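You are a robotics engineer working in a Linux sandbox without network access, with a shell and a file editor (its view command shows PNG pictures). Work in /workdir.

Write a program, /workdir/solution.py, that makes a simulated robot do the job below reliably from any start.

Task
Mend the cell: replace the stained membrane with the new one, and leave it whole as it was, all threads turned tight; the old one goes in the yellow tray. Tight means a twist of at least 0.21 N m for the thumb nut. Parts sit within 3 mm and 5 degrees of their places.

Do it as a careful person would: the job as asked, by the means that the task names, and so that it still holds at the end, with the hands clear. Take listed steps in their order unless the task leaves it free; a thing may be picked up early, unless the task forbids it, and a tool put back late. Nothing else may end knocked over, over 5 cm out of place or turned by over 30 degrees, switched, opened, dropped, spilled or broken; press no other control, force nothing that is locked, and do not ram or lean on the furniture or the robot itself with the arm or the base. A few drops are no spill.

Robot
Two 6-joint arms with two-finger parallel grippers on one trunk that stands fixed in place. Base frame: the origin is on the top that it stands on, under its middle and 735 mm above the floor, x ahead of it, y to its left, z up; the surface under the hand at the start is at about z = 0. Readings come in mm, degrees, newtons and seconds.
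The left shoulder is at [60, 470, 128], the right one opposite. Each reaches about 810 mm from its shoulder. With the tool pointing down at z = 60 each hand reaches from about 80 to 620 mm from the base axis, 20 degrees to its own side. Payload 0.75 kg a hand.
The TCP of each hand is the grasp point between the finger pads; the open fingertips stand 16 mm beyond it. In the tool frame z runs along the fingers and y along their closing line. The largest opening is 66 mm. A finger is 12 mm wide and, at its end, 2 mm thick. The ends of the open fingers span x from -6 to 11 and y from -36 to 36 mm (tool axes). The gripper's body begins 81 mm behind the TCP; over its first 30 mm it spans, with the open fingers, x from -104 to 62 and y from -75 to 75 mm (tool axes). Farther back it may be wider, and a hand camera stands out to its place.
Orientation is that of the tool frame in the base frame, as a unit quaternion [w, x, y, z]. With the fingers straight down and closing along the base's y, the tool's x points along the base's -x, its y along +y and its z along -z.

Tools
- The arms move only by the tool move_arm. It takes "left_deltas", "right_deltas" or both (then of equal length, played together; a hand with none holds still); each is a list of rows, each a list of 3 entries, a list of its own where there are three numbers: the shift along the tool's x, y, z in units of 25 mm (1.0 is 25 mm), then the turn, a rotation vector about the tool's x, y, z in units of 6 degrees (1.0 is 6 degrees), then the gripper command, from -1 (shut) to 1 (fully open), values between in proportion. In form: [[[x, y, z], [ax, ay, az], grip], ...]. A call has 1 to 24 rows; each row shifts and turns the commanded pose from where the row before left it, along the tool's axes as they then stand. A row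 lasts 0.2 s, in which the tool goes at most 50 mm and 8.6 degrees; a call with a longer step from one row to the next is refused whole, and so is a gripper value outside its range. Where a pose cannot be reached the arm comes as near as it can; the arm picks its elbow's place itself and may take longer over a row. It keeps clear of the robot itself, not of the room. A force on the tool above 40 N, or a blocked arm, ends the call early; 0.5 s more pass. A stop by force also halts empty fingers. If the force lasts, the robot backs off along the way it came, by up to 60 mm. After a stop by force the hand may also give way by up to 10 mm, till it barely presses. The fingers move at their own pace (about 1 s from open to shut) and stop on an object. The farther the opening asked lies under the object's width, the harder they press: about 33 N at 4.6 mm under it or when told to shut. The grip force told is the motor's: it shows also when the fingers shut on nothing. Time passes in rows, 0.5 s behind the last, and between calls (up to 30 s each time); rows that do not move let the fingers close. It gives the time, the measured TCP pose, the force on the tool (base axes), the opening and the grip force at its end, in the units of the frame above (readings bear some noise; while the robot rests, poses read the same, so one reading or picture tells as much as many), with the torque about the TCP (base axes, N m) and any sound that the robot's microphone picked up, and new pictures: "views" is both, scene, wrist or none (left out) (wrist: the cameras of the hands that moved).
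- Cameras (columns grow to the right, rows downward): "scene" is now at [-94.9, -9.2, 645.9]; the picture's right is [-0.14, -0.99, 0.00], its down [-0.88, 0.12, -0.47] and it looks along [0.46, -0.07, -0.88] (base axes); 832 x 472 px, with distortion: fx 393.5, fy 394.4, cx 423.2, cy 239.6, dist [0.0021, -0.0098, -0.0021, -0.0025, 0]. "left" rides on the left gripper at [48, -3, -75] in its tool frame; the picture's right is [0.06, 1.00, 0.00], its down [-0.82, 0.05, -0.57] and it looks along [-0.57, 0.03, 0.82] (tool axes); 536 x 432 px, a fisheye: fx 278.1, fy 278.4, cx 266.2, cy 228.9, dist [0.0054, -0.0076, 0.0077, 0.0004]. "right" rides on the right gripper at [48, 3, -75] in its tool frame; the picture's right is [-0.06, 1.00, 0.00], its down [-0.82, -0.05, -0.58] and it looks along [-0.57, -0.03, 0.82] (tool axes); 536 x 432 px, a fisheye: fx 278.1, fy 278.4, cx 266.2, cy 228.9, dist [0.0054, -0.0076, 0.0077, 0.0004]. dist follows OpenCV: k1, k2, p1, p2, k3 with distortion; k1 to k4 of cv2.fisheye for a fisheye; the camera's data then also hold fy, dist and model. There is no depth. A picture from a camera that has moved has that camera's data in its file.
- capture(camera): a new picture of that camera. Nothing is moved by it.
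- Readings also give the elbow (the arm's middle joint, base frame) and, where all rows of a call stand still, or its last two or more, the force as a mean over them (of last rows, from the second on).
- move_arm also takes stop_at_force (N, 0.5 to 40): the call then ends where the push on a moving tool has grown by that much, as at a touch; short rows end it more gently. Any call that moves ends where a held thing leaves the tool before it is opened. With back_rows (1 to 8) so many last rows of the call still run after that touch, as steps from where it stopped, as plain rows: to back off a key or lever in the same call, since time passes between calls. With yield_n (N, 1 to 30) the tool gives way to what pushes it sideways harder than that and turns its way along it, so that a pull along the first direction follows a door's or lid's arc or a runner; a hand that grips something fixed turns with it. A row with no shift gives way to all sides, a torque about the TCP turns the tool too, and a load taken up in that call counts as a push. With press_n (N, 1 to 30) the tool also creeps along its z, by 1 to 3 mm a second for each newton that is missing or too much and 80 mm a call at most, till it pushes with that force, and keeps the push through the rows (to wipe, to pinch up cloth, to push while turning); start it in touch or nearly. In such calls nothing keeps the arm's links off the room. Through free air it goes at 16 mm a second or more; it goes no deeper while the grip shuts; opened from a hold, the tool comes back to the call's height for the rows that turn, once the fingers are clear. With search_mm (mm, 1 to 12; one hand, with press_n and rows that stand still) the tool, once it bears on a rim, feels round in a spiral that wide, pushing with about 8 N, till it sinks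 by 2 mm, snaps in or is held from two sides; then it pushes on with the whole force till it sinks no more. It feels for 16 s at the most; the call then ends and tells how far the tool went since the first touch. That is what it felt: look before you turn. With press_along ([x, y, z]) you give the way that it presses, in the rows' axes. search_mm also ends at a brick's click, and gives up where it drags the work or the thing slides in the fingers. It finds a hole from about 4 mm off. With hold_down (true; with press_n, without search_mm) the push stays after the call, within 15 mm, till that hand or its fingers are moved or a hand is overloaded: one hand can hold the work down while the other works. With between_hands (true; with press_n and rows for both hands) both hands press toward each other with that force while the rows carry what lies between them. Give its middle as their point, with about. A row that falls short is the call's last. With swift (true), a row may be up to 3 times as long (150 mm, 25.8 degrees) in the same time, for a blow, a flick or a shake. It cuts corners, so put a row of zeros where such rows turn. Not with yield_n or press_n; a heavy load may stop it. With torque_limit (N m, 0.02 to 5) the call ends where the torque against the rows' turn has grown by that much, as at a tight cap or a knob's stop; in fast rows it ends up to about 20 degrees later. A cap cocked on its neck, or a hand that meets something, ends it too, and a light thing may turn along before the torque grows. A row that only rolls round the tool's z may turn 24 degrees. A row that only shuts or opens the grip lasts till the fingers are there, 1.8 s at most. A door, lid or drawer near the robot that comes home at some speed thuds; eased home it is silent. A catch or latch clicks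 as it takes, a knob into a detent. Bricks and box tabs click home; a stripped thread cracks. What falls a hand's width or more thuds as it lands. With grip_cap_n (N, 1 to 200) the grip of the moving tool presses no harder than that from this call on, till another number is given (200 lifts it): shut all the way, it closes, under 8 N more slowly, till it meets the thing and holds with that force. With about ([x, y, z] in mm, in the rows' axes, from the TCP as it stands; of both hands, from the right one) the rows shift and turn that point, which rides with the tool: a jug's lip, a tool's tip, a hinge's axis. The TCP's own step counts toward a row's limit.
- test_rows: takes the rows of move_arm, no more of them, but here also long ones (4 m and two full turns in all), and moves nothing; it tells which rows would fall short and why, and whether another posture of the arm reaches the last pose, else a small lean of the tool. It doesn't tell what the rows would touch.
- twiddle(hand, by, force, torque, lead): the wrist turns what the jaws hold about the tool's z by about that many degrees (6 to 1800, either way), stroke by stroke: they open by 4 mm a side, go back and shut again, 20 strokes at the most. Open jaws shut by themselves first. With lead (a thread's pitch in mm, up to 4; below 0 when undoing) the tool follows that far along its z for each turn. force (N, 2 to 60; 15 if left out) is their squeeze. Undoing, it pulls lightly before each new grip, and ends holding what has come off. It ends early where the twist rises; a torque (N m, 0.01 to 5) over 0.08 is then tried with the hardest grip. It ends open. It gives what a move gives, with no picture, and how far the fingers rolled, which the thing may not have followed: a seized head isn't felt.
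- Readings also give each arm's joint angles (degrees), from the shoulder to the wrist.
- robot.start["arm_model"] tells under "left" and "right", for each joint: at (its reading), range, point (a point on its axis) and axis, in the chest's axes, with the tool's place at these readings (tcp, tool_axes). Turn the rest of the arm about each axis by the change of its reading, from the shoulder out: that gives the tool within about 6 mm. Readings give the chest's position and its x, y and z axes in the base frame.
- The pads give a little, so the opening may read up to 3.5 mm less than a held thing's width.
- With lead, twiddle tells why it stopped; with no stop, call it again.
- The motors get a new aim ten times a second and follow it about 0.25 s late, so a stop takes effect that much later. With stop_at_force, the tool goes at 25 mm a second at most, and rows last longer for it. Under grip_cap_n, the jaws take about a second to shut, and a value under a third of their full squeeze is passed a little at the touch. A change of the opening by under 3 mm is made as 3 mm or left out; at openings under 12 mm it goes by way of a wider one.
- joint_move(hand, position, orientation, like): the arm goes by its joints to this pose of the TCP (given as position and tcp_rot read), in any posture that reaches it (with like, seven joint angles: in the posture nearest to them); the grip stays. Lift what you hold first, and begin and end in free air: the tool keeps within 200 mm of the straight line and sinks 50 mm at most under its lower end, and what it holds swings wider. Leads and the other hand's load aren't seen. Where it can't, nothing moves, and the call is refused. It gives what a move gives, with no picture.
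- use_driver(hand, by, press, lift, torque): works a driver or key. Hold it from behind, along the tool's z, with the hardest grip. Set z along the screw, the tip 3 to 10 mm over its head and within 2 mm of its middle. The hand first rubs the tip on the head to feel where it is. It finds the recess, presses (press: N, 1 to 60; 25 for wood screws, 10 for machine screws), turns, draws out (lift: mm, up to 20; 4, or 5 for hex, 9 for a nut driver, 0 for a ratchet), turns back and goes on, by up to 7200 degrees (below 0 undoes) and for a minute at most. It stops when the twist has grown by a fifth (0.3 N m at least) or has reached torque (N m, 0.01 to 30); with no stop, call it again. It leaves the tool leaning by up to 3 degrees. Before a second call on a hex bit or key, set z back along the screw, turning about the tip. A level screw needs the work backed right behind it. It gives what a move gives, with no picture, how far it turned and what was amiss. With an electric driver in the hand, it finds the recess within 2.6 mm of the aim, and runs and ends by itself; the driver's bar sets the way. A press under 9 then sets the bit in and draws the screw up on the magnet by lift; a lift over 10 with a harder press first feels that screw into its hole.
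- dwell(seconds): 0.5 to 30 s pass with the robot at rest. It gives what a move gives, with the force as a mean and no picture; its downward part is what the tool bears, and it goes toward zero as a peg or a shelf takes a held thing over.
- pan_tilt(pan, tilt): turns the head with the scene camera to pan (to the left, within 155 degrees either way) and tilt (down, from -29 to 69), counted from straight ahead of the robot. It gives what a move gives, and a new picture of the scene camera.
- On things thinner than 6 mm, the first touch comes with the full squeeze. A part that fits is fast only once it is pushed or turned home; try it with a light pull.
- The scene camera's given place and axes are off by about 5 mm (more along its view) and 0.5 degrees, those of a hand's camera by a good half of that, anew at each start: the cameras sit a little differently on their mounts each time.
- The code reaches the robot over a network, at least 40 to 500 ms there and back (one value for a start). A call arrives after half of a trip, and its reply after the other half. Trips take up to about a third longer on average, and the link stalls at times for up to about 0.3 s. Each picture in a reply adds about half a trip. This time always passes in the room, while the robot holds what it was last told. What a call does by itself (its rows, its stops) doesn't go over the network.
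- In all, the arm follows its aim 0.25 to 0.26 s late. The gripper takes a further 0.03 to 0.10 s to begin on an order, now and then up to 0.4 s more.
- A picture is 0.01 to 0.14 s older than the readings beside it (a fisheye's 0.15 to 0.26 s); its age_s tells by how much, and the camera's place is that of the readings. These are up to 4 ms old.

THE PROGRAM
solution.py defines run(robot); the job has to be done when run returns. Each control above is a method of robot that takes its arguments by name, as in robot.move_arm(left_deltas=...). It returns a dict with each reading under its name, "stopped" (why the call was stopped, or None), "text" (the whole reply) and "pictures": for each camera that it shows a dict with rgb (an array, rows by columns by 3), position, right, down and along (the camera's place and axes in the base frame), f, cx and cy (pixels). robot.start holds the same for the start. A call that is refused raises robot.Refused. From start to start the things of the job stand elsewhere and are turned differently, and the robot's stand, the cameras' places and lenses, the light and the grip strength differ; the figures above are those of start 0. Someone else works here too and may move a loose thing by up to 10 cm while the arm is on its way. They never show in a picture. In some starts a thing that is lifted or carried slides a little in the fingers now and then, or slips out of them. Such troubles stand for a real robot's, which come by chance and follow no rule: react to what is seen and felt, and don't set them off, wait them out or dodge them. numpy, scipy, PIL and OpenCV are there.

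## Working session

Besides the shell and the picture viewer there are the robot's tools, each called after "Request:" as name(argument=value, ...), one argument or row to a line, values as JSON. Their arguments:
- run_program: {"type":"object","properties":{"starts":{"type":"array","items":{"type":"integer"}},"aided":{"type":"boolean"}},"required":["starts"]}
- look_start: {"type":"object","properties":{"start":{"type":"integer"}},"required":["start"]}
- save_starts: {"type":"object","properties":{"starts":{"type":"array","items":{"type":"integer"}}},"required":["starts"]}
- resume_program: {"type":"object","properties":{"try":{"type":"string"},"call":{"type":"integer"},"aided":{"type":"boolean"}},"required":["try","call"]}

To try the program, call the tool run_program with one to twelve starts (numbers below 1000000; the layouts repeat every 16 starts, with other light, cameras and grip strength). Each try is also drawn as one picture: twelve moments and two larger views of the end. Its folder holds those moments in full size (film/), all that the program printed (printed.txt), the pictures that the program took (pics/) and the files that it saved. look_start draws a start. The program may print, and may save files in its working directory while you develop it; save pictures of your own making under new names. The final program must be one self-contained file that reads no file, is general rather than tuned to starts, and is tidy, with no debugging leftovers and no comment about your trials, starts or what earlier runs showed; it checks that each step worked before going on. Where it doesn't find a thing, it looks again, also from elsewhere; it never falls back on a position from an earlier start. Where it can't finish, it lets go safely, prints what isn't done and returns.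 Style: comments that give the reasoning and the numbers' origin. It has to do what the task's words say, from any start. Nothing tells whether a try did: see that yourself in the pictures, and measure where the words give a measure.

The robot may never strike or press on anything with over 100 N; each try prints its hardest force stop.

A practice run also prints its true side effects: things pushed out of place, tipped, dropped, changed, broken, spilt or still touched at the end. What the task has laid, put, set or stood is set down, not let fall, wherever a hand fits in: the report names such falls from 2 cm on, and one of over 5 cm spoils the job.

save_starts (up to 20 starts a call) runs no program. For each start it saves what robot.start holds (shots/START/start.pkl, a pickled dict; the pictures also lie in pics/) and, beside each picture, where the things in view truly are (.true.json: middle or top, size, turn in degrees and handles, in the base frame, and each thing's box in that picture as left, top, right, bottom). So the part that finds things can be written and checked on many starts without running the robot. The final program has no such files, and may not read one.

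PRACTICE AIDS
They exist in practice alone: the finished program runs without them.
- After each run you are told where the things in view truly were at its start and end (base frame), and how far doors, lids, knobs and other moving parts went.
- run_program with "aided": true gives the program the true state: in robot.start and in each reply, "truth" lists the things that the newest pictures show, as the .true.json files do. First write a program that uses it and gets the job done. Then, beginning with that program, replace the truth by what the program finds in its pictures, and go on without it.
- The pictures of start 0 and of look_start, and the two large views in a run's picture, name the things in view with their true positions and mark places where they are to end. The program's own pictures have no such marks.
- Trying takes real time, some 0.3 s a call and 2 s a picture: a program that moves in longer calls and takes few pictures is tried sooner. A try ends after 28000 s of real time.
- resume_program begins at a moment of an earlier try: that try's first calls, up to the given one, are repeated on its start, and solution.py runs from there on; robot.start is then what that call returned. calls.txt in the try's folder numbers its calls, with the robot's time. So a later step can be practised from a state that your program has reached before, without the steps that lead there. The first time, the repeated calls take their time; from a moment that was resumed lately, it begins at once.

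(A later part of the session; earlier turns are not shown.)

Request:
run_program(
  starts=[16,17,20,25],
  aided=true,
)

```text
start 16: the program ran to its end; ended at 602 s after 312 calls; force stops 1, the hardest at 42 N; side effects: mc membrane is still touched; picture: runs/010_start16/film.png
truly, at the start (base frame, mm): new membrane middle [153.0, 152.0, 21.0], turned -56.0 degrees; seal frame middle [310.0, -65.0, 51.0], turned -90.0 degrees; feed spacer middle [310.0, -65.0, 57.0], turned -90.0 degrees; cover block middle [310.0, -65.0, 69.0], turned -90.0 degrees; clamp plate middle [310.0, -65.0, 81.0], turned -90.0 degrees; thumb nut middle [310.0, -13.0, 93.0], turned -90.0 degrees; thumb nut middle [310.0, -117.0, 93.0], turned -90.0 degrees; stained membrane middle [310.0, -65.0, 45.0], turned -90.0 degrees; yellow tray inside top [230.0, -300.0, 4.0], turned -90.0 degrees; cell leaflet middle [488.0, -63.0, 133.0], turned -89.0 degrees; tray middle [230.0, -300.0, 14.0], turned -90.0 degrees; membrane rest middle [153.0, 152.0, 9.0], turned -56.0 degrees; model leaflet middle [620.0, -391.0, 133.0], turned 0.0 degrees; box leaflet middle [620.0, 262.0, 133.0], turned -180.0 degrees; oxygen stem middle [382.0, -600.0, 53.0], turned 90.0 degrees; oxygen stem middle [319.0, -600.0, 53.0], turned 90.0 degrees
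truly, at the end (base frame, mm): new membrane middle [310.0, -65.0, 86.0], turned -90.0 degrees; seal frame middle [96.0, -163.0, 34.0], turned -91.0 degrees; feed spacer middle [96.0, -164.0, 28.0], turned -90.0 degrees; cover block middle [96.0, -164.0, 16.0], turned -90.0 degrees; clamp plate middle [95.0, -165.0, 4.0], turned -90.0 degrees; thumb nut middle [165.0, 61.0, 9.0], turned -84.0 degrees; thumb nut middle [198.0, -152.0, 9.0], turned -79.0 degrees; stained membrane middle [231.0, -296.0, 7.0], turned -90.0 degrees; yellow tray inside top [230.0, -300.0, 4.0], turned -90.0 degrees; cell leaflet middle [488.0, -63.0, 133.0], turned -89.0 degrees; tray middle [230.0, -300.0, 14.0], turned -90.0 degrees; membrane rest middle [153.0, 152.0, 9.0], turned -56.0 degrees; desiccant pot middle [300.0, 470.0, 10.0], turned 175.0 degrees; brown sample box right front ear middle [456.0, 415.0, 2.0], turned to -0.0 degrees (shut 90.0, open 0.0); powder tin middle [300.0, 590.0, 10.0], turned -170.0 degrees; brown sample box inner wall middle [403.0, 520.0, 2.0], turned to 0.0 degrees (shut 90.0, open 0.0)
truly, parts that move: brown sample box right front ear turns from 90 (shut) to 0 (open) degrees: -0 at the start, -0 to -0 on the way, -0 at the end; brown sample box inner wall turns from 90 (shut) to 0 (open) degrees: 0 at the start, 0 to 0 on the way, 0 at the end; brown sample box wall top turns from 90 (shut) to 0 (open) degrees: -0 at the start, -0 to -0 on the way, -0 at the end
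88 chi 2 [-0.9  0.1 -0.6] [-0.   0.  -0.1] [160.  -60.2  -0.5]
[289 544]   look thing OK q 0.90 n 88 chi 3 [-0.3  0.5 -0.8] [0.  0.2 0.1] [159.6 -60.5  -0.5]
[295 561]   settle True 5 err [-0.5 -0.5  0.5] [-0.  -0.1 -0.1] trim [-5.1  2.2  4.6] [0.8 1.  0.2]
[296 562]   jaws 0 -> 46.8 33.3 at [160.1 -63.1  16.7] F [-0.3  0.5 -0.1] Mz 0.1
[298 564]   measure new membrane OK q 0.81 m 0.84 [-0.4 -0.2 -0.4] [0.1 0.2 0.1] at [160.7 -59.8  36.5] true [163.0, -57.0] z36.0 yaw -91.0 tilt 0
[300 568]   measure new membrane OK q 0.77 m 0.80 [-0.1 -0.  -0.1] [-0.2 -0.1  0.1] at [306.4 -68.3 112.7] true [309.0, -66.0] z112.0 yaw -90.0 tilt 1
[303 577]   settle True 3 err [0.2 0.4 1.7] [ 0.2 -0.  -0. ] trim [-3.1  1.9  7.8] [1.2 0.2 0.3]
[304 577]   measure new membrane OK q 0.76 m 0.81 [-0.  -0.1  0. ] [-0.1  0.  -0.1] at [307.6 -67.5 100.9] true [310.0, -65.0] z100.0 yaw -90.0 tilt 0
[304 577]   look cell OK q 0.99 n 20 chi 0 [-0.   0.2 -0. ] [-0. -0. -0.] [307.6 -67.1  -0. ]
[309 592]   settle True 5 err [0.4 0.1 0.5] [ 0.1 -0.   0.1] trim [-2.9  0.4  6.2] [1.  0.2 0.2]
[312 602] STOPPED stopped in row 16 (right hand): the force on the tool passed its limit at 42 N (the readings are from after the stop); the commanded pose is now the measured one
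[312 602]   lower 1 [ 0.8  0.  37.8] [-1.  -1.9 -0.1] F [-4.3 -7.4 -2.2]
[312 602] EXC Traceback (most recent call last):
  File "solution.py", line 1379, in run
    say('STEP',k,what); step()
                        ~~~~^^
  File "solution.py", line 1170, in plate_on
    self.slide_home(arm)
    ~~~~~~~~~~~~~~~^^^^^
  File "solution.py", line 1209, in slide_home
    self.lower(arm, T)
    ~~~~~~~~~~^^^^^^^^
  File "solution.py", line 1308, in <lambda>
    f=getattr(cls,name); setattr(cls,name,lambda s,*a,**k:g(f,s,*a,**k))
                                                          ~^^^^^^^^^^^^
  File "solution.py", line 1340, in _
    try: return f(s,arm,T)
                ~^^^^^^^^^
  File "solution.py", line 1107, in lower
    arm.go(shift(z=-beyond) @ T @ inv(arm.hold), step=4, rest=1)
    ~~~~~~^^^^^^^^^^^^^^^^^^^^^^^^^^^^^^^^^^^^^^^^^^^^^^^^^^^^^^
  File "solution.py", line 763, in go
    self.play(poses[1:] + poses[-1:] * rest)
    ~~~~~~~~~^^^^^^^^^^^^^^^^^^^^^^^^^^^^^^^
  File "solution.py", line 739, in play
    raise Trouble(stopped)
<run_path>.Trouble: stopped in row 16 (right hand): the force on the tool passed its limit at 42 N (the readings are from after the stop); the commanded pose is now the measured one

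start 17: the program ran to its end; ended at 180 s after 119 calls; force stops 0; side effects: none; picture: runs/010_start17/film.png
truly, at the start (base frame, mm): new membrane middle [93.0, 150.0, 21.0], turned -86.0 degrees; seal frame middle [260.0, 35.0, 51.0], turned -90.0 degrees; feed spacer middle [260.0, 35.0, 57.0], turned -90.0 degrees; cover block middle [260.0, 35.0, 69.0], turned -90.0 degrees; clamp plate middle [260.0, 35.0, 81.0], turned -90.0 degrees; thumb nut middle [260.0, 87.0, 93.0], turned -90.0 degrees; thumb nut middle [260.0, -17.0, 93.0], turned -90.0 degrees; stained membrane middle [260.0, 35.0, 45.0], turned -90.0 degrees; yellow tray inside top [180.0, -200.0, 4.0], turned -90.0 degrees; cell leaflet middle [454.0, 35.0, 133.0], turned -90.0 degrees; tray middle [180.0, -200.0, 14.0], turned -90.0 degrees; membrane rest middle [93.0, 150.0, 9.0], turned -86.0 degrees; model leaflet middle [570.0, -291.0, 133.0], turned 0.0 degrees; box leaflet middle [570.0, 362.0, 133.0], turned -180.0 degrees; oxygen stem middle [332.0, -500.0, 53.0], turned 90.0 degrees; oxygen stem middle [269.0, -500.0, 53.0], turned 90.0 degrees
truly, at the end (base frame, mm): new membrane middle [93.0, 150.0, 21.0], turned -86.0 degrees; seal frame middle [260.0, 35.0, 51.0], turned -90.0 degrees; feed spacer middle [260.0, 35.0, 57.0], turned -90.0 degrees; cover block middle [260.0, 35.0, 69.0], turned -90.0 degrees; clamp plate middle [260.0, 35.0, 81.0], turned -90.0 degrees; thumb nut middle [260.0, 87.0, 95.0], turned -93.0 degrees; thumb nut middle [260.0, -17.0, 93.0], turned -90.0 degrees; stained membrane middle [260.0, 35.0, 45.0], turned -90.0 degrees; yellow tray inside top [180.0, -200.0, 4.0], turned -90.0 degrees; cell leaflet middle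 [454.0, 35.0, 133.0], turned -90.0 degrees; membrane rest middle [93.0, 150.0, 9.0], turned -86.0 degrees; oxygen stem middle [205.0, -500.0, 53.0], turned 90.0 degrees; oxygen stem middle [269.0, -500.0, 53.0], turned 90.0 degrees; oxygen stem middle [332.0, -500.0, 53.0], turned 90.0 degrees; tray middle [180.0, -200.0, 14.0], turned -90.0 degrees; oxygen stem middle [395.0, -500.0, 53.0], turned 90.0 degrees
truly, parts that move: brown sample box right front ear turns from 90 (shut) to 0 (open) degrees: -0 at the start, -0 to -0 on the way, -0 at the end; brown sample box inner wall turns from 90 (shut) to 0 (open) degrees: 0 at the start, 0 to 0 on the way, 0 at the end
157]   roll -330 -> 175.3 at [265.   80.8 112.7] F [ -3.4   2.  -23.5] Mz -0.02 open 25.0
[101 160]   jaws 40 -> 39.9 0.1 at [265.7  80.2 111.1] F [ 5.4 -8.1  0.8] Mz 0.05
[102 160] TEXT left hand out of reach, approached as far as the arm can: row 1 (row 1: joint 6 at its end (1 is at the shoulder); short by 1.0 mm and 10.0 degrees)
[102 160]   roll -10 -> 175.3 at [266.4  80.9 111.2] F [ 4.4 -8.3 -1.1] Mz 0.03 open 39.9
[103 162]   jaws 0 -> 25.0 33.1 at [265.5  80.5 110.8] F [ 4.  -9.7  1.4] Mz -0.09
[105 164] TEXT left hand out of reach, approached as far as the arm can: row 1 (row 1: joint 6 at its end (1 is at the shoulder); short by 1.0 mm and 22.0 degrees)
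[105 164]   roll -330 -> 175.4 at [265.4  80.5 111. ] F [ -4.1  -1.2 -27.9] Mz 0.15 open 24.8
[107 167]   jaws 40 -> 39.9 0.1 at [265.1  81.  111. ] F [-2.6  3.6 -1.9] Mz -0.04
[108 168] TEXT left hand out of reach, approached as far as the arm can: row 1 (row 1: joint 6 at its end (1 is at the shoulder); short by 6.0 mm and 11.0 degrees)
[108 168]   roll -10 -> 175.3 at [265.2  80.9 111. ] F [-2.   2.9 -1.7] Mz -0.04 open 39.9
[109 169]   jaws 0 -> 25.0 32.8 at [265.4  80.6 111. ] F [-0.5 -1.7  1.2] Mz 0.08
[111 171] TEXT left hand out of reach, approached as far as the arm can: row 1 (row 1: joint 6 at its end (1 is at the shoulder); short by 1.0 mm and 22.0 degrees)
[111 171]   roll -330 -> 175.3 at [265.5  80.5 111.1] F [ -3.9   2.5 -24.4] Mz 0.17 open 25.0
[113 173]   jaws 40 -> 39.9 0.1 at [265.2  80.  111.1] F [ 2.7 -7.5  0.4] Mz 0.04
[114 174] TEXT left hand out of reach, approached as far as the arm can: row 1 (row 1: joint 6 at its end (1 is at the shoulder); short by 1.0 mm and 10.0 degrees)
[114 174]   roll -10 -> 175.1 at [267.1  80.  111.2] F [ 4.3 -7.8  1.1] Mz 0.03 open 39.9
[115 175]   jaws 0 -> 24.7 32.8 at [265.6  80.1 111.2] F [ 0.2 -1.8 -0.3] Mz 0.01
[117 177] TEXT left hand out of reach, approached as far as the arm can: row 1 (row 1: joint 6 at its end (1 is at the shoulder); short by 1.0 mm and 22.0 degrees)
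[117 177]   roll -330 -> 175.4 at [265.7  80.  111.2] F [ -0.3  -5.1 -19. ] Mz 0.08 open 24.6
[119 180]   jaws 40 -> 40.6 0.0 at [265.3  80.5 111.3] F [-2.6  4.5 -0.6] Mz 0.01
[119 180] EXC Traceback (most recent call last):
  File "solution.py", line 1379, in run
    say('STEP',k,what); step()
                        ~~~~^^
  File "solution.py", line 1247, in nut_off
    raise Trouble('a thumb nut does not come off')
<run_path>.Trouble: a thumb nut does not come off

start 20: the program ran to its end; ended at 183 s after 105 calls; force stops 0; side effects: none; picture: runs/010_start20/film.png
truly, at the start (base frame, mm): new membrane middle [223.0, 315.0, 21.0], turned -102.0 degrees; seal frame middle [310.0, 35.0, 51.0], turned -90.0 degrees; feed spacer middle [310.0, 35.0, 57.0], turned -90.0 degrees; cover block middle [310.0, 35.0, 69.0], turned -90.0 degrees; clamp plate middle [310.0, 35.0, 81.0], turned -90.0 degrees; thumb nut middle [310.0, 87.0, 93.0], turned -90.0 degrees; thumb nut middle [310.0, -17.0, 93.0], turned -90.0 degrees; stained membrane middle [310.0, 35.0, 45.0], turned -90.0 degrees; yellow tray inside top [230.0, -200.0, 4.0], turned -90.0 degrees; cell leaflet middle [504.0, 35.0, 133.0], turned -90.0 degrees; tray middle [230.0, -200.0, 14.0], turned -90.0 degrees; membrane rest middle [223.0, 315.0, 9.0], turned -102.0 degrees; model leaflet middle [620.0, -291.0, 133.0], turned 0.0 degrees; box leaflet middle [620.0, 362.0, 133.0], turned -180.0 degrees; oxygen stem middle [319.0, -500.0, 53.0], turned 90.0 degrees; oxygen stem middle [382.0, -500.0, 53.0], turned 90.0 degrees
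truly, at the end (base frame, mm): new membrane middle [223.0, 315.0, 21.0], turned -102.0 degrees; seal frame middle [310.0, 35.0, 51.0], turned -90.0 degrees; feed spacer middle [310.0, 35.0, 57.0], turned -90.0 degrees; cover block middle [310.0, 35.0, 69.0], turned -90.0 degrees; clamp plate middle [310.0, 35.0, 81.0], turned -90.0 degrees; thumb nut middle [310.0, 87.0, 95.0], turned -90.0 degrees; thumb nut middle [310.0, -17.0, 93.0], turned -90.0 degrees; stained membrane middle [310.0, 35.0, 45.0], turned -90.0 degrees; yellow tray inside top [230.0, -200.0, 4.0], turned -90.0 degrees; cell leaflet middle [504.0, 35.0, 133.0], turned -90.0 degrees; membrane rest middle [223.0, 315.0, 9.0], turned -102.0 degrees; oxygen stem middle [255.0, -500.0, 53.0], turned 90.0 degrees; oxygen stem middle [319.0, -500.0, 53.0], turned 90.0 degrees; tray middle [230.0, -200.0, 14.0], turned -90.0 degrees; oxygen stem middle [382.0, -500.0, 53.0], turned 90.0 degrees; spacer tube middle [252.0, -580.0, 44.0], turned 0.0 degrees
truly, parts that move: brown sample box right front ear turns from 90 (shut) to 0 (open) degrees: -0 at the start, -0 to -0 on the way, -0 at the end; brown sample box inner wall turns from 90 (shut) to 0 (open) degrees: 0 at the start, 0 to 0 on the way, 0 at the end
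t by 1.0 mm and 22.0 degrees)
[88 160]   roll -330 -> 175.4 at [308.   85.7 115.1] F [ -1.4  -6.8 -21.4] Mz 0.03 open 26.7
[90 163]   jaws 40 -> 40.0 0.9 at [313.7  88.7 114.8] F [  3.8 -10.   -0.7] Mz -0.08
[91 164] TEXT left hand out of reach, approached as far as the arm can: row 1 (row 1: joint 6 at its end (1 is at the shoulder); short by 1.0 mm and 10.0 degrees)
[91 164]   roll -10 -> 175.3 at [313.6  88.8 114.7] F [  4.7 -11.5  -1.2] Mz 0.04 open 40.0
[92 166]   jaws 0 -> 26.7 32.7 at [308.5  85.7 115. ] F [  2.7 -11.9  -0.3] Mz -0.05
[94 168] TEXT left hand out of reach, approached as far as the arm can: row 1 (row 1: joint 6 at its end (1 is at the shoulder); short by 1.0 mm and 22.0 degrees)
[94 168]   roll -330 -> 175.2 at [308.   86.2 116. ] F [ -5.5  -4.1 -24.2] Mz 0.11 open 26.5
[96 170]   jaws 40 -> 40.8 1.6 at [313.8  89.4 116. ] F [  4.9 -11.5  -1.1] Mz 0.0
[97 171] TEXT left hand out of reach, approached as far as the arm can: row 1 (row 1: joint 6 at its end (1 is at the shoulder); short by 1.0 mm and 10.0 degrees)
[97 171]   roll -10 -> 175.4 at [313.8  89.4 116. ] F [ 3.2 -8.9 -2.4] Mz -0.06 open 40.8
[98 173]   jaws 0 -> 26.5 33.3 at [308.3  86.6 116.4] F [  2.6 -11.7   0.1] Mz -0.05
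[100 175] TEXT left hand out of reach, approached as far as the arm can: row 1 (row 1: joint 6 at its end (1 is at the shoulder); short by 1.0 mm and 22.0 degrees)
[100 175]   roll -330 -> 175.4 at [307.9  86.7 117.7] F [ -5.7  -4.6 -25.1] Mz 0.16 open 26.5
[102 178]   jaws 40 -> 40.8 1.6 at [313.6  90.6 117.5] F [ 2.3 -8.2 -2.6] Mz 0.02
[103 179] TEXT left hand out of reach, approached as far as the arm can: row 1 (row 1: joint 6 at its end (1 is at the shoulder); short by 1.0 mm and 10.0 degrees)
[103 179]   roll -10 -> 175.2 at [313.7  90.7 117.5] F [  3.2 -10.8  -0.4] Mz -0.05 open 40.8
[104 181]   jaws 0 -> 26.2 32.9 at [308.   87.6 118.1] F [  1.2 -11.1   1.2] Mz -0.09
[105 182] STOPPED stopped in row 1 (left hand): the held thing left the tool; the commanded pose is now the measured one
[105 182] EXC Traceback (most recent call last):
  File "solution.py", line 1379, in run
    say('STEP',k,what); step()
                        ~~~~^^
  File "solution.py", line 1240, in nut_off
    arm.play([shift(z=16) @ arm.command])
    ~~~~~~~~^^^^^^^^^^^^^^^^^^^^^^^^^^^^^
  File "solution.py", line 739, in play
    raise Trouble(stopped)
<run_path>.Trouble: stopped in row 1 (left hand): the held thing left the tool; the commanded pose is now the measured one

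start 25: the program ran to its end; ended at 159 s after 99 calls; force stops 0; side effects: none; picture: runs/010_start25/film.png
truly, at the start (base frame, mm): new membrane middle [306.0, 328.0, 21.0], turned -112.0 degrees; seal frame middle [310.0, 35.0, 51.0], turned -90.0 degrees; feed spacer middle [310.0, 35.0, 57.0], turned -90.0 degrees; cover block middle [310.0, 35.0, 69.0], turned -90.0 degrees; clamp plate middle [310.0, 35.0, 81.0], turned -90.0 degrees; thumb nut middle [310.0, 87.0, 93.0], turned -90.0 degrees; thumb nut middle [310.0, -17.0, 93.0], turned -90.0 degrees; stained membrane middle [310.0, 35.0, 45.0], turned -90.0 degrees; yellow tray inside top [197.0, 75.0, 4.0], turned -94.0 degrees; membrane rest middle [306.0, 328.0, 9.0], turned -112.0 degrees; cell leaflet middle [504.0, 35.0, 133.0], turned -90.0 degrees; tray middle [197.0, 75.0, 14.0], turned -94.0 degrees; box leaflet middle [620.0, 361.0, 133.0], turned -180.0 degrees; brown sample box right front ear middle [456.0, 514.0, 2.0], turned to -0.0 degrees (shut 90.0, open 0.0); desiccant pot middle [300.0, 570.0, 10.0], turned 175.0 degrees; brown sample box right side middle [558.0, 514.0, 2.0], turned to -0.0 degrees (shut 90.0, open 0.0)
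truly, at the end (base frame, mm): new membrane middle [306.0, 328.0, 21.0], turned -112.0 degrees; seal frame middle [310.0, 35.0, 51.0], turned -90.0 degrees; feed spacer middle [310.0, 35.0, 57.0], turned -90.0 degrees; cover block middle [310.0, 35.0, 69.0], turned -90.0 degrees; clamp plate middle [310.0, 35.0, 81.0], turned -90.0 degrees; thumb nut middle [310.0, 87.0, 95.0], turned -93.0 degrees; thumb nut middle [310.0, -17.0, 93.0], turned -90.0 degrees; stained membrane middle [310.0, 35.0, 45.0], turned -90.0 degrees; yellow tray inside top [197.0, 75.0, 4.0], turned -94.0 degrees; tray middle [197.0, 75.0, 14.0], turned -94.0 degrees; cell leaflet middle [504.0, 35.0, 133.0], turned -90.0 degrees; membrane rest middle [306.0, 328.0, 9.0], turned -112.0 degrees; oxygen stem middle [255.0, -500.0, 53.0], turned 90.0 degrees; oxygen stem middle [318.0, -500.0, 53.0], turned 90.0 degrees; oxygen stem middle [382.0, -500.0, 53.0], turned 90.0 degrees; spacer tube middle [252.0, -580.0, 44.0], turned 0.0 degrees
truly, parts that move: brown sample box right front ear turns from 90 (shut) to 0 (open) degrees: -0 at the start, -0 to -0 on the way, -0 at the end; brown sample box right side turns from 90 (shut) to 0 (open) degrees: -0 at the start, -0 to -0 on the way, -0 at the end; brown sample box inner wall turns from 90 (shut) to 0 (open) degrees: 0 at the start, 0 to 0 on the way, 0 at the end
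e shoulder); short by 1.0 mm and 22.0 degrees)
[82 140]   roll -330 -> 175.4 at [306.8  88.6 114.6] F [ -5.9   1.8 -23.1] Mz 0.03 open 26.4
[84 142]   jaws 40 -> 40.5 0.3 at [312.6  91.2 115.5] F [  6.  -11.1  -0.3] Mz 0.03
[85 143] TEXT left hand out of reach, approached as far as the arm can: row 1 (row 1: joint 6 at its end (1 is at the shoulder); short by 1.0 mm and 10.0 degrees)
[85 143]   roll -10 -> 175.3 at [312.5  91.4 115.6] F [ 2.2 -6.1 -1.5] Mz -0.08 open 40.5
[86 144]   jaws 0 -> 26.4 33.0 at [306.9  88.6 115.8] F [ 1.7 -8.8  0.6] Mz -0.06
[88 146] TEXT left hand out of reach, approached as far as the arm can: row 1 (row 1: joint 6 at its end (1 is at the shoulder); short by 1.0 mm and 22.0 degrees)
[88 146]   roll -330 -> 175.4 at [306.8  88.8 116.6] F [ -6.9   1.1 -24.6] Mz 0.07 open 26.4
[90 148]   jaws 40 -> 40.5 0.8 at [312.5  91.6 116.4] F [ 4.8 -9.1 -1.4] Mz -0.09
[91 149] TEXT left hand out of reach, approached as far as the arm can: row 1 (row 1: joint 6 at its end (1 is at the shoulder); short by 1.0 mm and 10.0 degrees)
[91 149]   roll -10 -> 175.4 at [312.5  91.6 116.4] F [ 3.9 -8.4 -1. ] Mz -0.11 open 40.8
[92 151]   jaws 0 -> 26.4 32.5 at [306.8  88.9 116.4] F [ 0.6 -5.4 -0.1] Mz 0.02
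[94 152] TEXT left hand out of reach, approached as far as the arm can: row 1 (row 1: joint 6 at its end (1 is at the shoulder); short by 1.0 mm and 22.0 degrees)
[94 152]   roll -330 -> 175.3 at [306.9  89.5 118.3] F [ -5.1  -0.8 -20.2] Mz 0.07 open 26.1
[96 155]   jaws 40 -> 40.5 1.0 at [312.8  91.5 118.1] F [  4.5 -10.2   0.9] Mz 0.03
[97 156] TEXT left hand out of reach, approached as far as the arm can: row 1 (row 1: joint 6 at its end (1 is at the shoulder); short by 1.0 mm and 10.0 degrees)
[97 156]   roll -10 -> 175.4 at [312.8  91.6 118.1] F [  5.1 -11.9  -1.6] Mz 0.04 open 40.5
[98 157]   jaws 0 -> 26.1 32.7 at [307.   88.7 118.3] F [  1.2 -10.1  -0.1] Mz -0.03
[99 159] STOPPED stopped in row 1 (left hand): the held thing left the tool; the commanded pose is now the measured one
[99 159] EXC Traceback (most recent call last):
  File "solution.py", line 1379, in run
    say('STEP',k,what); step()
                        ~~~~^^
  File "solution.py", line 1240, in nut_off
    arm.play([shift(z=16) @ arm.command])
    ~~~~~~~~^^^^^^^^^^^^^^^^^^^^^^^^^^^^^
  File "solution.py", line 739, in play
    raise Trouble(stopped)
<run_path>.Trouble: stopped in row 1 (left hand): the held thing left the tool; the commanded pose is now the measured one
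```

```bash
cd /workdir && cat src/20_vision.py src/30_things.py src/35_table.py
```

```text
# ---------------------------------------------------------------- pictures

class View:
    """A picture with its lens model; T is the camera's pose as read."""

    def __init__(self, pic):
        self.rgb = np.asarray(pic['rgb'])
        self.h, self.w = self.rgb.shape[:2]
        self.T = pose(orthonormal(np.array([pic['right'], pic['down'], pic['along']]).T), pic['position'])
        self.f = np.array([pic['f'], pic.get('fy', pic['f'])])
        self.c = np.array([pic['cx'], pic['cy']])
        self.k = np.r_[pic.get('dist', []), np.zeros(5)]
        self.fisheye = pic.get('model') == 'fisheye'
        self.img = cv2.GaussianBlur(self.rgb.astype(np.float32), (0, 0), 0.7)
        self.blind = np.zeros((self.h, self.w), bool)  # pixels that hide the things looked for
        self.maps = {}

    def _stretch(self, angle):
        k, a = self.k, angle * angle
        return 1 + a * (k[0] + a * (k[1] + a * (k[2] + a * k[3])))

    def px(self, P):
        """Pixels of points in the camera's frame."""
        P, k = np.asarray(P, float), self.k
        if self.fisheye:
            r = np.hypot(P[..., 0], P[..., 1]) + 1e-9
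            angle = np.arctan2(r, P[..., 2])
            return P[..., :2] * (angle * self._stretch(angle) / r)[..., None] * self.f + self.c
        depth = np.maximum(P[..., 2], 1e-3)
        x, y = np.clip(P[..., 0] / depth, -2, 2), np.clip(P[..., 1] / depth, -2, 2)
        r2 = x * x + y * y
        g = 1 + r2 * (k[0] + r2 * (k[1] + r2 * k[4]))
        return np.stack([x * g + 2 * k[2] * x * y + k[3] * (r2 + 2 * x * x),
                         y * g + k[2] * (r2 + 2 * y * y) + 2 * k[3] * x * y], -1) * self.f + self.c

    def ray(self, uv):
        """Directions of pixels in the camera's frame."""
        m = (np.asarray(uv, float) - self.c) / self.f
        if self.fisheye:
            r = np.hypot(m[..., 0], m[..., 1]) + 1e-9
            angle = r
            for _ in range(5):
                angle = r / self._stretch(angle)
            return np.concatenate([m * (np.sin(angle) / r)[..., None], np.cos(angle)[..., None]], -1)
        d = np.concatenate([m, np.ones_like(m[..., :1])], -1)
        for _ in range(5):
            d[..., :2] += m - (self.px(d) - self.c) / self.f
        return d

    def sample(self, uv):
        """Colours at subpixel places."""
        m = uv.reshape(len(uv), -1, 2).astype(np.float32)
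        out = cv2.remap(self.img, m[..., 0], m[..., 1], cv2.INTER_LINEAR, borderMode=cv2.BORDER_REPLICATE)
        return out.reshape(uv.shape[:-1] + (3,))

    def clear(self, uv):
        """Which places are inside the picture and not hidden; also their row and column."""
        col = np.clip(np.rint(uv[..., 0]), 0, self.w - 1).astype(int)
        row = np.clip(np.rint(uv[..., 1]), 0, self.h - 1).astype(int)
        inside = (col > 1) & (col < self.w - 2) & (row > 1) & (row < self.h - 2)
        return inside & ~self.blind[row, col], row, col

    def cover(self, P, margin=3):
        """Mask of the outline P (camera frame), grown by margin pixels."""
        t = np.linspace(0, 1, 10, endpoint=False)[:, None, None]
        outline = (P + t * (np.roll(P, -1, 0) - P)).transpose(1, 0, 2).reshape(-1, 3)
        mask = np.zeros((self.h, self.w), np.uint8)
        points = np.rint(self.px(outline)).astype(np.int32)
        cv2.fillPoly(mask, [points], 1)
        cv2.polylines(mask, [points], True, 1, 2 * margin + 1)
        return mask > 0

    def edges(self, slack):
        if slack not in self.maps:
            self.maps[slack] = edge_maps(self.img, slack)
        return self.maps[slack]

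    def tone(self, colours):
        """Colours freed of the camera's cast; the bare table, which fills most of a picture, is white."""
        some = self.img[::4, ::4].reshape(-1, 3)
        white = np.median(some[some.min(1) >= np.percentile(some.min(1), 65)], 0)
        return tone_of(colours / white)

    def plan(self, camera, z, x, y):
        """The plane at height z as seen from straight above, rows along x and columns along y (2 mm each)."""
        X, Y = np.meshgrid(np.repeat(x, 2) + np.tile([-0.5, 0.5], len(x)),
                           np.repeat(y, 2) + np.tile([-0.5, 0.5], len(y)), indexing='ij')
        P = app(inv(camera), np.stack([X, Y, np.full_like(X, z)], -1))
        uv = self.px(P)
        seen = self.clear(uv)[0] & (P[..., 2] > 0)
        return cv2.resize(self.sample(uv), (len(y), len(x)), interpolation=cv2.INTER_AREA), seen[::2, ::2]


def tone_of(rgb):
    """Redness, blueness and (counting for less, as shade changes it) lightness of colours; white is 0."""
    r, g, b = np.moveaxis(np.log((np.asarray(rgb) + 0.1) / 1.1), -1, 0)
    return np.stack([r - g, b - g, 0.2 * g], -1)


def edge_maps(img, slack):
    """For 12 directions: how well each pixel lies within slack pixels of such an edge."""
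    g = np.log(img + 25)
    gx, gy = cv2.Sobel(g, cv2.CV_32F, 1, 0) / 8, cv2.Sobel(g, cv2.CV_32F, 0, 1) / 8
    xx, xy, yy = (cv2.GaussianBlur((a * b).mean(2), (0, 0), 0.8) for a, b in ((gx, gx), (gx, gy), (gy, gy)))
    energy, angle = np.hypot(xx - yy, 2 * xy), 0.5 * np.arctan2(2 * xy, xx - yy)
    # Saturates at 2 % a pixel, so that a faint white edge counts like a black one.
    strength = energy / (energy + 0.02 ** 2)
    disc = cv2.getStructuringElement(cv2.MORPH_ELLIPSE, (2 * slack + 1,) * 2)
    maps = []
    for b in range(12):
        c = np.cos(angle - np.float32(b * np.pi / 12))
        for _ in range(4):
            c *= c
        maps.append(cv2.GaussianBlur(cv2.dilate(strength * c, disc), (0, 0), 0.6 * slack + 0.3))
    return np.array(maps)


def direction_bins(across, down):
    """Which of the edge maps belongs to an edge that runs this way in a picture."""
    return np.rint(np.arctan2(down, across) / np.pi * 12 + 6).astype(int) % 12


class Shape:
    """Points along a thing's edges, and the boxes and upright cylinders that hide them."""

    def __init__(self):
        self.P, self.D = np.zeros((0, 3)), np.zeros((0, 3))
        self.boxes, self.cylinders = [], []

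    def _add(self, P, D):
        self.P, self.D = np.vstack([self.P, P]), np.vstack([self.D, np.broadcast_to(D, P.shape)])

    def line(self, a, b, step=6.0):
        a, b = np.array(a, float), np.array(b, float)
        length = np.linalg.norm(b - a)
        n = max(1, int(length / step))
        self._add(a + (np.arange(n)[:, None] + 0.5) / n * (b - a), (b - a) / length)

    def ring(self, u, radius, z, n=14):
        a = np.arange(n) * 2 * np.pi / n
        self._add(np.stack([u + radius * np.cos(a), radius * np.sin(a), z + 0 * a], 1),
                  np.stack([-np.sin(a), np.cos(a), 0 * a], 1))

    def rectangle(self, length, width, z, u=0.0, step=6.0):
        corners = corners_of(length, width, z) + [u, 0, 0]
        for i in range(4):
            self.line(corners[i - 1], corners[i], step)

    def box(self, length, width, z0, z1, u=0.0):
        self.boxes.append(np.array([[u - length / 2, -width / 2, z0], [u + length / 2, width / 2, z1]]))

    def cylinder(self, u, radius, z0, z1):
        self.cylinders.append((np.array([u, 0.0]), radius, z0, z1))

    def visible(self, C):
        """Edge points and their directions that a camera sees; C is the thing's pose in its frame."""
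        eye, P, D = inv(C)[:3, 3], [self.P], [self.D]
        for centre, radius, z0, z1 in self.cylinders:  # their flanks depend on the viewpoint
            e = eye[:2] - centre
            if np.hypot(*e) > 2 * radius:
                z = np.arange(z0 + 2, z1 - 1, 4.0)
                for a in np.arctan2(e[1], e[0]) + np.array([-1, 1]) * np.arccos(radius / np.hypot(*e)):
                    P.append(np.c_[np.tile(centre + radius * np.array([np.cos(a), np.sin(a)]), (len(z), 1)), z])
                    D.append(np.tile([0, 0, 1.0], (len(z), 1)))
        P, D = np.vstack(P), np.vstack(D)
        d = eye - P
        d[np.abs(d) < 1e-9] = 1e-9
        hidden = np.zeros(len(P), bool)
        skin = 0.05  # a solid does not hide its own surface
        for low, high in self.boxes:
            a, b = (low + skin - P) / d, (high - skin - P) / d
            hidden |= np.maximum(np.minimum(a, b).max(1), 0) < np.minimum(np.maximum(a, b).min(1), 1)
        for centre, radius, z0, z1 in self.cylinders:
            a, b = (z0 + skin - P[:, 2]) / d[:, 2], (z1 - skin - P[:, 2]) / d[:, 2]
            t0, t1 = np.maximum(np.minimum(a, b), 0), np.minimum(np.maximum(a, b), 1)
            t = np.clip(((centre - P[:, :2]) * d[:, :2]).sum(1) / (d[:, :2] ** 2).sum(1), t0, np.maximum(t0, t1))
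            hidden |= (t0 < t1) & (np.linalg.norm(P[:, :2] + t[:, None] * d[:, :2] - centre, axis=1) < radius - skin)
        return P[~hidden], D[~hidden]


def corners_of(length, width, z):
    return np.array([[a * length / 2, b * width / 2, z] for a, b in ((1, 1), (-1, 1), (-1, -1), (1, -1))])


def search(view, shape, C, cov, n=3000):
    """Of poses drawn about C, the one whose edges lie best on the picture's; ever finer."""
    rng = np.random.default_rng(0)
    root = np.linalg.cholesky(cov)
    best = [C]
    for slack, scale in ((4, 1.2), (2, 0.3), (1, 0.1)):
        maps, found = view.edges(slack), []
        for B in best:
            P, D = shape.visible(B)
            x = rng.normal(size=(n // len(best), 6)) @ root.T * scale
            x[0] = 0
            Rs, ts = B[:3, :3] @ rot(x[:, 3:]), app(B, x[:, :3])
            ok, row, col = view.clear(view.px(P @ Rs.transpose(0, 2, 1) + ts[:, None]))
            t = view.px(app(B, P + D)) - view.px(app(B, P))
            score = np.where(ok, maps[direction_bins(*t.T), row, col], 0.3).mean(1)
            found += [(score[k], pose(Rs[k], ts[k])) for k in np.argsort(-score)[:6]]
        best = [T for _, T in sorted(found, key=lambda f: -f[0])[:6]]
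    return best[0]


def edge_offsets(view, shape, C, sigma):
    """For each visible edge point: its normal, the offset along it to the likeliest edge, a weight."""
    P, D = shape.visible(C)
    uv = view.px(app(C, P))
    t = view.px(app(C, P + D)) - uv
    length = np.linalg.norm(t, axis=1)
    ok = view.clear(uv)[0] & (length > 0.15)
    P, uv, t = P[ok], uv[ok], t[ok] / length[ok, None]
    normal = np.stack([-t[:, 1], t[:, 0]], 1)
    if not len(P):
        return P, normal, np.zeros(0), np.zeros(0)
    reach = np.ceil(2.5 * sigma + 2)
    s = np.arange(-reach, reach + 0.1, 0.5)
    across = uv[:, None] + s[:, None] * normal[:, None]
    profile = view.sample(across[:, :, None] + np.arange(-2, 3)[:, None] * t[:, None, None]).mean(2)
    g = np.linalg.norm(profile[:, 2:] - profile[:, :-2], axis=2) / np.sqrt(3) * view.clear(across[:, 1:-1])[0]
    before, here, after = g[:, :-2], g[:, 1:-1], g[:, 2:]
    peak = (here >= before) & (here > after) & (before > 0) & (after > 0)
    offset = peak * (s[2:-2] + 0.25 * (before - after) / np.minimum(before - 2 * here + after, -1e-6))
    # Three grey levels a pixel is about where an edge rises out of the grain.
    weight = peak * here ** 2 / (here ** 2 + 3.0 ** 2) * np.exp(-0.5 * (offset / sigma) ** 2)
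    pick = np.arange(len(P)), weight.argmax(1)
    return P, normal, offset[pick], weight[pick]


Fit = namedtuple('Fit', 'C cov quality count')


def fit(view, shape, C0, cov, start=None):
    """The pose that lays the shape's edges on the picture's, given the prior C0, cov."""
    C = search(view, shape, C0, cov) if start is None else start
    prior = np.linalg.inv(cov)
    for sigma in (3, 2, 1.5, 1, 1, 0.8, 0.8):
        P, normal, offset, weight = edge_offsets(view, shape, C, sigma)
        uv = view.px(app(C, P))
        J = np.stack([((view.px(app(nudge(C, e * 1e-4), P)) - uv) * normal).sum(1) * 1e4 for e in np.eye(6)], 1)
        info = J.T @ (J * weight[:, None]) / sigma ** 2 + prior
        C = nudge(C, np.linalg.solve(info, J.T @ (weight * offset) / sigma ** 2 - prior @ gap(C0, C)))
    return Fit(C, np.linalg.inv(info), weight.mean() if len(P) else 0.0, len(P))


# ---------------------------------------------------------------- the things

# Sizes in mm, as measured in pictures from the hand cameras. A thing's frame lies in the middle of
# its underside, with x along its length.
LENGTH = 132                    # of each plate
STUD_U = 52                     # the studs, and each plate's holes, from the middle
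STUD_TOP = 95.5
SEAT = 42                       # the lowest plate lies at this height
NUT_HEAD = 6.8                  # a nut's knurled head begins this far above its foot
GRIP_U = 3                      # a plate held here has its near hole straight under the camera
BLACK = (0.25, 0.25, 0.25)


class Thing:
    """Something to be found by its edges and by its colour (RGB, with the table as 1)."""

    def __init__(self, name, length, width, height, colour):
        self.name, self.length, self.width, self.height = name, length, width, height
        self.tone = tone_of(colour)
        self.shape = Shape()
        self.paint = None       # points on the top that have the colour
        self.marks = []         # (u, radius) of the rings on the top that no chance match has
        self.T = None           # where it was last seen or put

    def likeness(self, tones):
        # A strong colour varies more with the light than a pale one.
        sigma = 0.06 + 0.25 * np.linalg.norm(self.tone)
        return np.exp(-0.5 * ((tones - self.tone) ** 2).sum(-1) / sigma ** 2)

    def match(self, view, C):
        """From 0 to 1: whether the picture has the thing's colour and marks where C puts them."""
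        uv = view.px(app(C, self.paint))
        ok = view.clear(uv)[0]
        if not ok.any():
            return 0.0
        evidence = [1.0]
        for u, radius in self.marks:
            ring = Shape()
            ring.ring(u, radius, self.height)
            weight = edge_offsets(view, ring, C, 1.0)[3]
            evidence.append(weight.mean() if len(weight) > 4 else 0.5)
        return self.likeness(view.tone(view.sample(uv)))[ok].mean() * np.sqrt(min(evidence))

    def corners(self):
        return block(self.length, self.width, 0, self.height)


def block(length, width, z0, z1):
    return np.vstack([corners_of(length, width, z) for z in (z0, z1)])


def grid(us, vs, z):
    return np.array([[u, v, z] for u in us for v in vs], float)


def plate(name, width, height, colour, window=None):
    thing = Thing(name, LENGTH, width, height, colour)
    thing.window, thing.marks = window, [(-STUD_U, 5), (STUD_U, 5)]
    thing.shape.box(LENGTH, width, 0, height)
    for z in (0, height):
        thing.shape.rectangle(LENGTH, width, z)
    for u in (-STUD_U, STUD_U):
        thing.shape.ring(u, 5, height)
    if window:
        thing.shape.rectangle(*window, height)
    thing.paint = grid((-60, -49, 49, 60), (-17, -10, 10, 17), height)
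    if not window:
        thing.paint = np.vstack([thing.paint, grid((-30, -10, 10, 30), (-17, 0, 17), height)])
    return thing


def add_nut(shape, u, z):
    shape.ring(u, 13.8, z + 17, 24)
    shape.ring(u, 4.4, z + 17, 12)
    shape.ring(u, 13.8, z + NUT_HEAD, 24)
    shape.cylinder(u, 13.8, z + NUT_HEAD, z + 17)


def nut(name):
    thing = Thing(name, 28, 28, 17, BLACK)
    add_nut(thing.shape, 0, 0)
    thing.paint, thing.marks = grid((-7, 7), (-7, 7), 17), [(0, 13.8)]
    return thing


def tray():
    thing = Thing('yellow tray', 190, 110, 28, (1.0, 0.83, 0.2))
    thing.shape.rectangle(189, 109, 28)
    thing.paint = grid((-80, -40, 0, 40, 80), (-40, 40), 28)
    return thing


def cell_shape(plates, nuts):
    """The cell with these plates on it, from the bottom up, and nuts at these places along it."""
    shape = Shape()
    for length, width, top in ((159, 68.5, 28.3), (205, 23, 5.5)):  # the base, and its tabs for the bolts
        shape.rectangle(length, width, top)
        shape.box(length, width, 0, top)
    shape.box(LENGTH, 44, 0, SEAT)
    if not plates:
        shape.rectangle(LENGTH, 44, SEAT)
        shape.rectangle(76, 32, SEAT)  # the grey support under the membrane
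    z = SEAT
    for thing in plates:
        shape.box(LENGTH, thing.width, z, z + thing.height)
        z += thing.height
        shape.rectangle(LENGTH, thing.width, z)
    if plates and plates[-1].window:
        shape.rectangle(*plates[-1].window, z)
    for u in (-STUD_U, STUD_U):
        if u in nuts:
            add_nut(shape, u, z)
        else:
            shape.ring(u, 3.05, STUD_TOP, 20)  # the flat inside the chamfer
            shape.cylinder(u, 4, max(z, 82), STUD_TOP - 1)
    return shape


def whole_cell(plates):
    """The cell as it stands at first; its two black nuts give it away."""
    thing = Thing('cell', 205, 69, SEAT + sum(p.height for p in plates) + 17, BLACK)
    thing.shape = cell_shape(plates, (-STUD_U, STUD_U))
    thing.paint = grid((-STUD_U - 7, -STUD_U + 7, STUD_U - 7, STUD_U + 7), (-7, 7), thing.height)
    thing.marks = [(-STUD_U, 13.8), (STUD_U, 13.8)]
    return thing


def sweep(view, camera, thing, z, centre, reach, count=6):
    """The likeliest level poses of a thing that lies at height z within reach of centre, best first."""
    pad = int(thing.length / 4 + thing.width / 8) + 3
    x, y = (c + 2.0 * np.arange(-reach // 2 - pad, reach // 2 + pad) for c in centre)
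    img, seen = view.plan(camera, z + thing.height, x, y)
    seen = cv2.erode(seen.astype(np.uint8), np.ones((5, 5))) > 0
    edges = np.where(seen, edge_maps(img, 1), np.float32(0.2))
    colour = np.where(seen, thing.likeness(view.tone(img)), 0.4).astype(np.float32)

    def mean(layers, P):
        cells = np.rint(P[:, :2] / 2).astype(int) + pad
        return sum(m[r:r + len(x) - 2 * pad, c:c + len(y) - 2 * pad] for m, (r, c) in zip(layers, cells)) / len(P)

    top = thing.shape.P[:, 2] == thing.height
    best, best_yaw = 0, 0
    for yaw in range(0, 180 if thing.length > thing.width else 1, 3):
        R = turn('z', yaw)
        D = app(R, thing.shape.D[top])
        score = mean([edges[b] for b in direction_bins(D[:, 1], D[:, 0])], app(R, thing.shape.P[top]))
        score *= mean([colour] * len(thing.paint), app(R, thing.paint))
        best, best_yaw = np.maximum(score, best), np.where(score > best, yaw, best_yaw)
    found = []
    for _ in range(count):
        r, c = np.unravel_index(best.argmax(), best.shape)
        found.append(flat(x[r + pad], y[c + pad], z, best_yaw[r, c]))
        best[max(r - 5, 0):r + 6, max(c - 5, 0):c + 6] = 0
    return found


def spot(view, camera, thing, heights, centre, reach, doubt):
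    """Scores and poses of what looks like the thing, best first; doubt is that of the camera's pose."""
    found = []
    for z in heights:
        for T in sweep(view, camera, thing, z, centre, reach):
            C = inv(camera) @ T
            seen = fit(view, thing.shape, C, np.diag(doubt ** 2), start=C)
            found.append((seen.quality * thing.match(view, seen.C), camera @ seen.C, z))
    return sorted(found, key=lambda f: -f[0])


class Table:
    """Where on the table there is room, from a picture of the scene camera."""
    X, Y = np.arange(-40, 470, 2.0), np.arange(-460, 460, 2.0)

    def __init__(self, view, camera, cell, low_things):
        img, seen = view.plan(camera, 0, self.X, self.Y)
        # Bare table is near white and has no sharp edges; soft shadows darken it by up to a half.
        busy = ~seen | (edge_maps(img, 0).max(0) > 0.7) | (np.linalg.norm(view.tone(img), axis=-1) > 0.15)
        _, labels, stats, _ = cv2.connectedComponentsWithStats(busy.astype(np.uint8))
        busy &= stats[labels, cv2.CC_STAT_AREA] > 25  # smaller specks are grain
        _, labels, stats, _ = cv2.connectedComponentsWithStats(busy.astype(np.uint8) ^ 1, connectivity=4)
        busy = labels != 1 + stats[1:, cv2.CC_STAT_AREA].argmax()
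        self.taken, known = np.zeros((2,) + busy.shape, np.uint8)
        eye = camera[:3, 3]
        for P in low_things + [app(cell, block(160, 69, 0, 29)), app(cell, block(206, 24, 0, 6))]:
            self.paint(self.taken, P)
            self.paint(known, np.vstack([P, eye + (P - eye) * eye[2] / (eye[2] - P[:, 2:])]))
        # Whatever is not a known low thing, or its shadow, may be of any height.
        known = cv2.dilate(known, cv2.getStructuringElement(cv2.MORPH_ELLIPSE, (21, 21)))
        self.tall = cv2.morphologyEx((busy & (known == 0)).astype(np.uint8), cv2.MORPH_OPEN, np.ones((3, 3)))
        self.paint(self.tall, app(cell, block(LENGTH, 56, 0, 0)))
        self.taken |= self.tall

    def paint(self, mask, P):
        cells = np.rint((P[:, 1::-1] - [self.Y[0], self.X[0]]) / 2).astype(np.int32)
        cv2.fillConvexPoly(mask, cv2.convexHull(cells), 1)

    @staticmethod
    def touches(mask, P):
        """For each place of the origin: whether the outline P would meet the mask."""
        size = int(np.abs(P).max() / 2) + 1
        kernel = np.zeros((2 * size + 1,) * 2, np.float32)
        cv2.fillConvexPoly(kernel, np.rint(P[:, 1::-1] / 2 + size).astype(np.int32), 1)
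        return cv2.filter2D(mask.astype(np.float32), -1, kernel, borderType=cv2.BORDER_REPLICATE) > 3

    def reserve(self, thing, T):
        for length, width in ((thing.length, thing.width), (20, thing.width + 36)):
            self.paint(self.taken, app(T, corners_of(length, width, 0)))

    def room(self, thing, arms, near):
        """The level pose most like near at which these arms can put the thing down and take it up."""
        X, Y = np.meshgrid(self.X, self.Y, indexing='ij')
        best, least = None, np.inf
        for extra in (0, 20, -20, 40, -40):
            T = near @ turn('z', extra)
            R = turn('z', yaw_of(T))
            cost = np.hypot(X - T[0, 3], Y - T[1, 3]) + 4 * abs(extra)
            bad = self.touches(self.taken, app(R, corners_of(thing.length + 24, thing.width + 24, 0)))
            # The fingers stand 6 mm off the thing and are 17 mm thick at the pile's height.
            bad |= self.touches(self.taken, app(R, corners_of(44, thing.width + 60, 0)))
            bad |= (np.hypot(X, Y) < 115) | (X < 50)  # the arm keeps off the camera's mast
            for arm in arms:
                body = corners_of(104 + 62 + 20, 150 + 20, 0) + [-21 + GRIP_U, 0, 0]  # of the gripper, with some air
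                bad |= self.touches(self.tall, app(turn('z', yaw_of(arm.facing(T))), body))
                distance = np.hypot(X - arm.shoulder[0], Y - arm.shoulder[1])
                bad |= (distance > REACH) | (distance < 215)
            cost[bad] = np.inf
            if cost.min() < least:
                r, c = np.unravel_index(cost.argmin(), cost.shape)
                best, least = flat(X[r, c], Y[r, c], 0, yaw_of(T)), cost.min()
        return best
```

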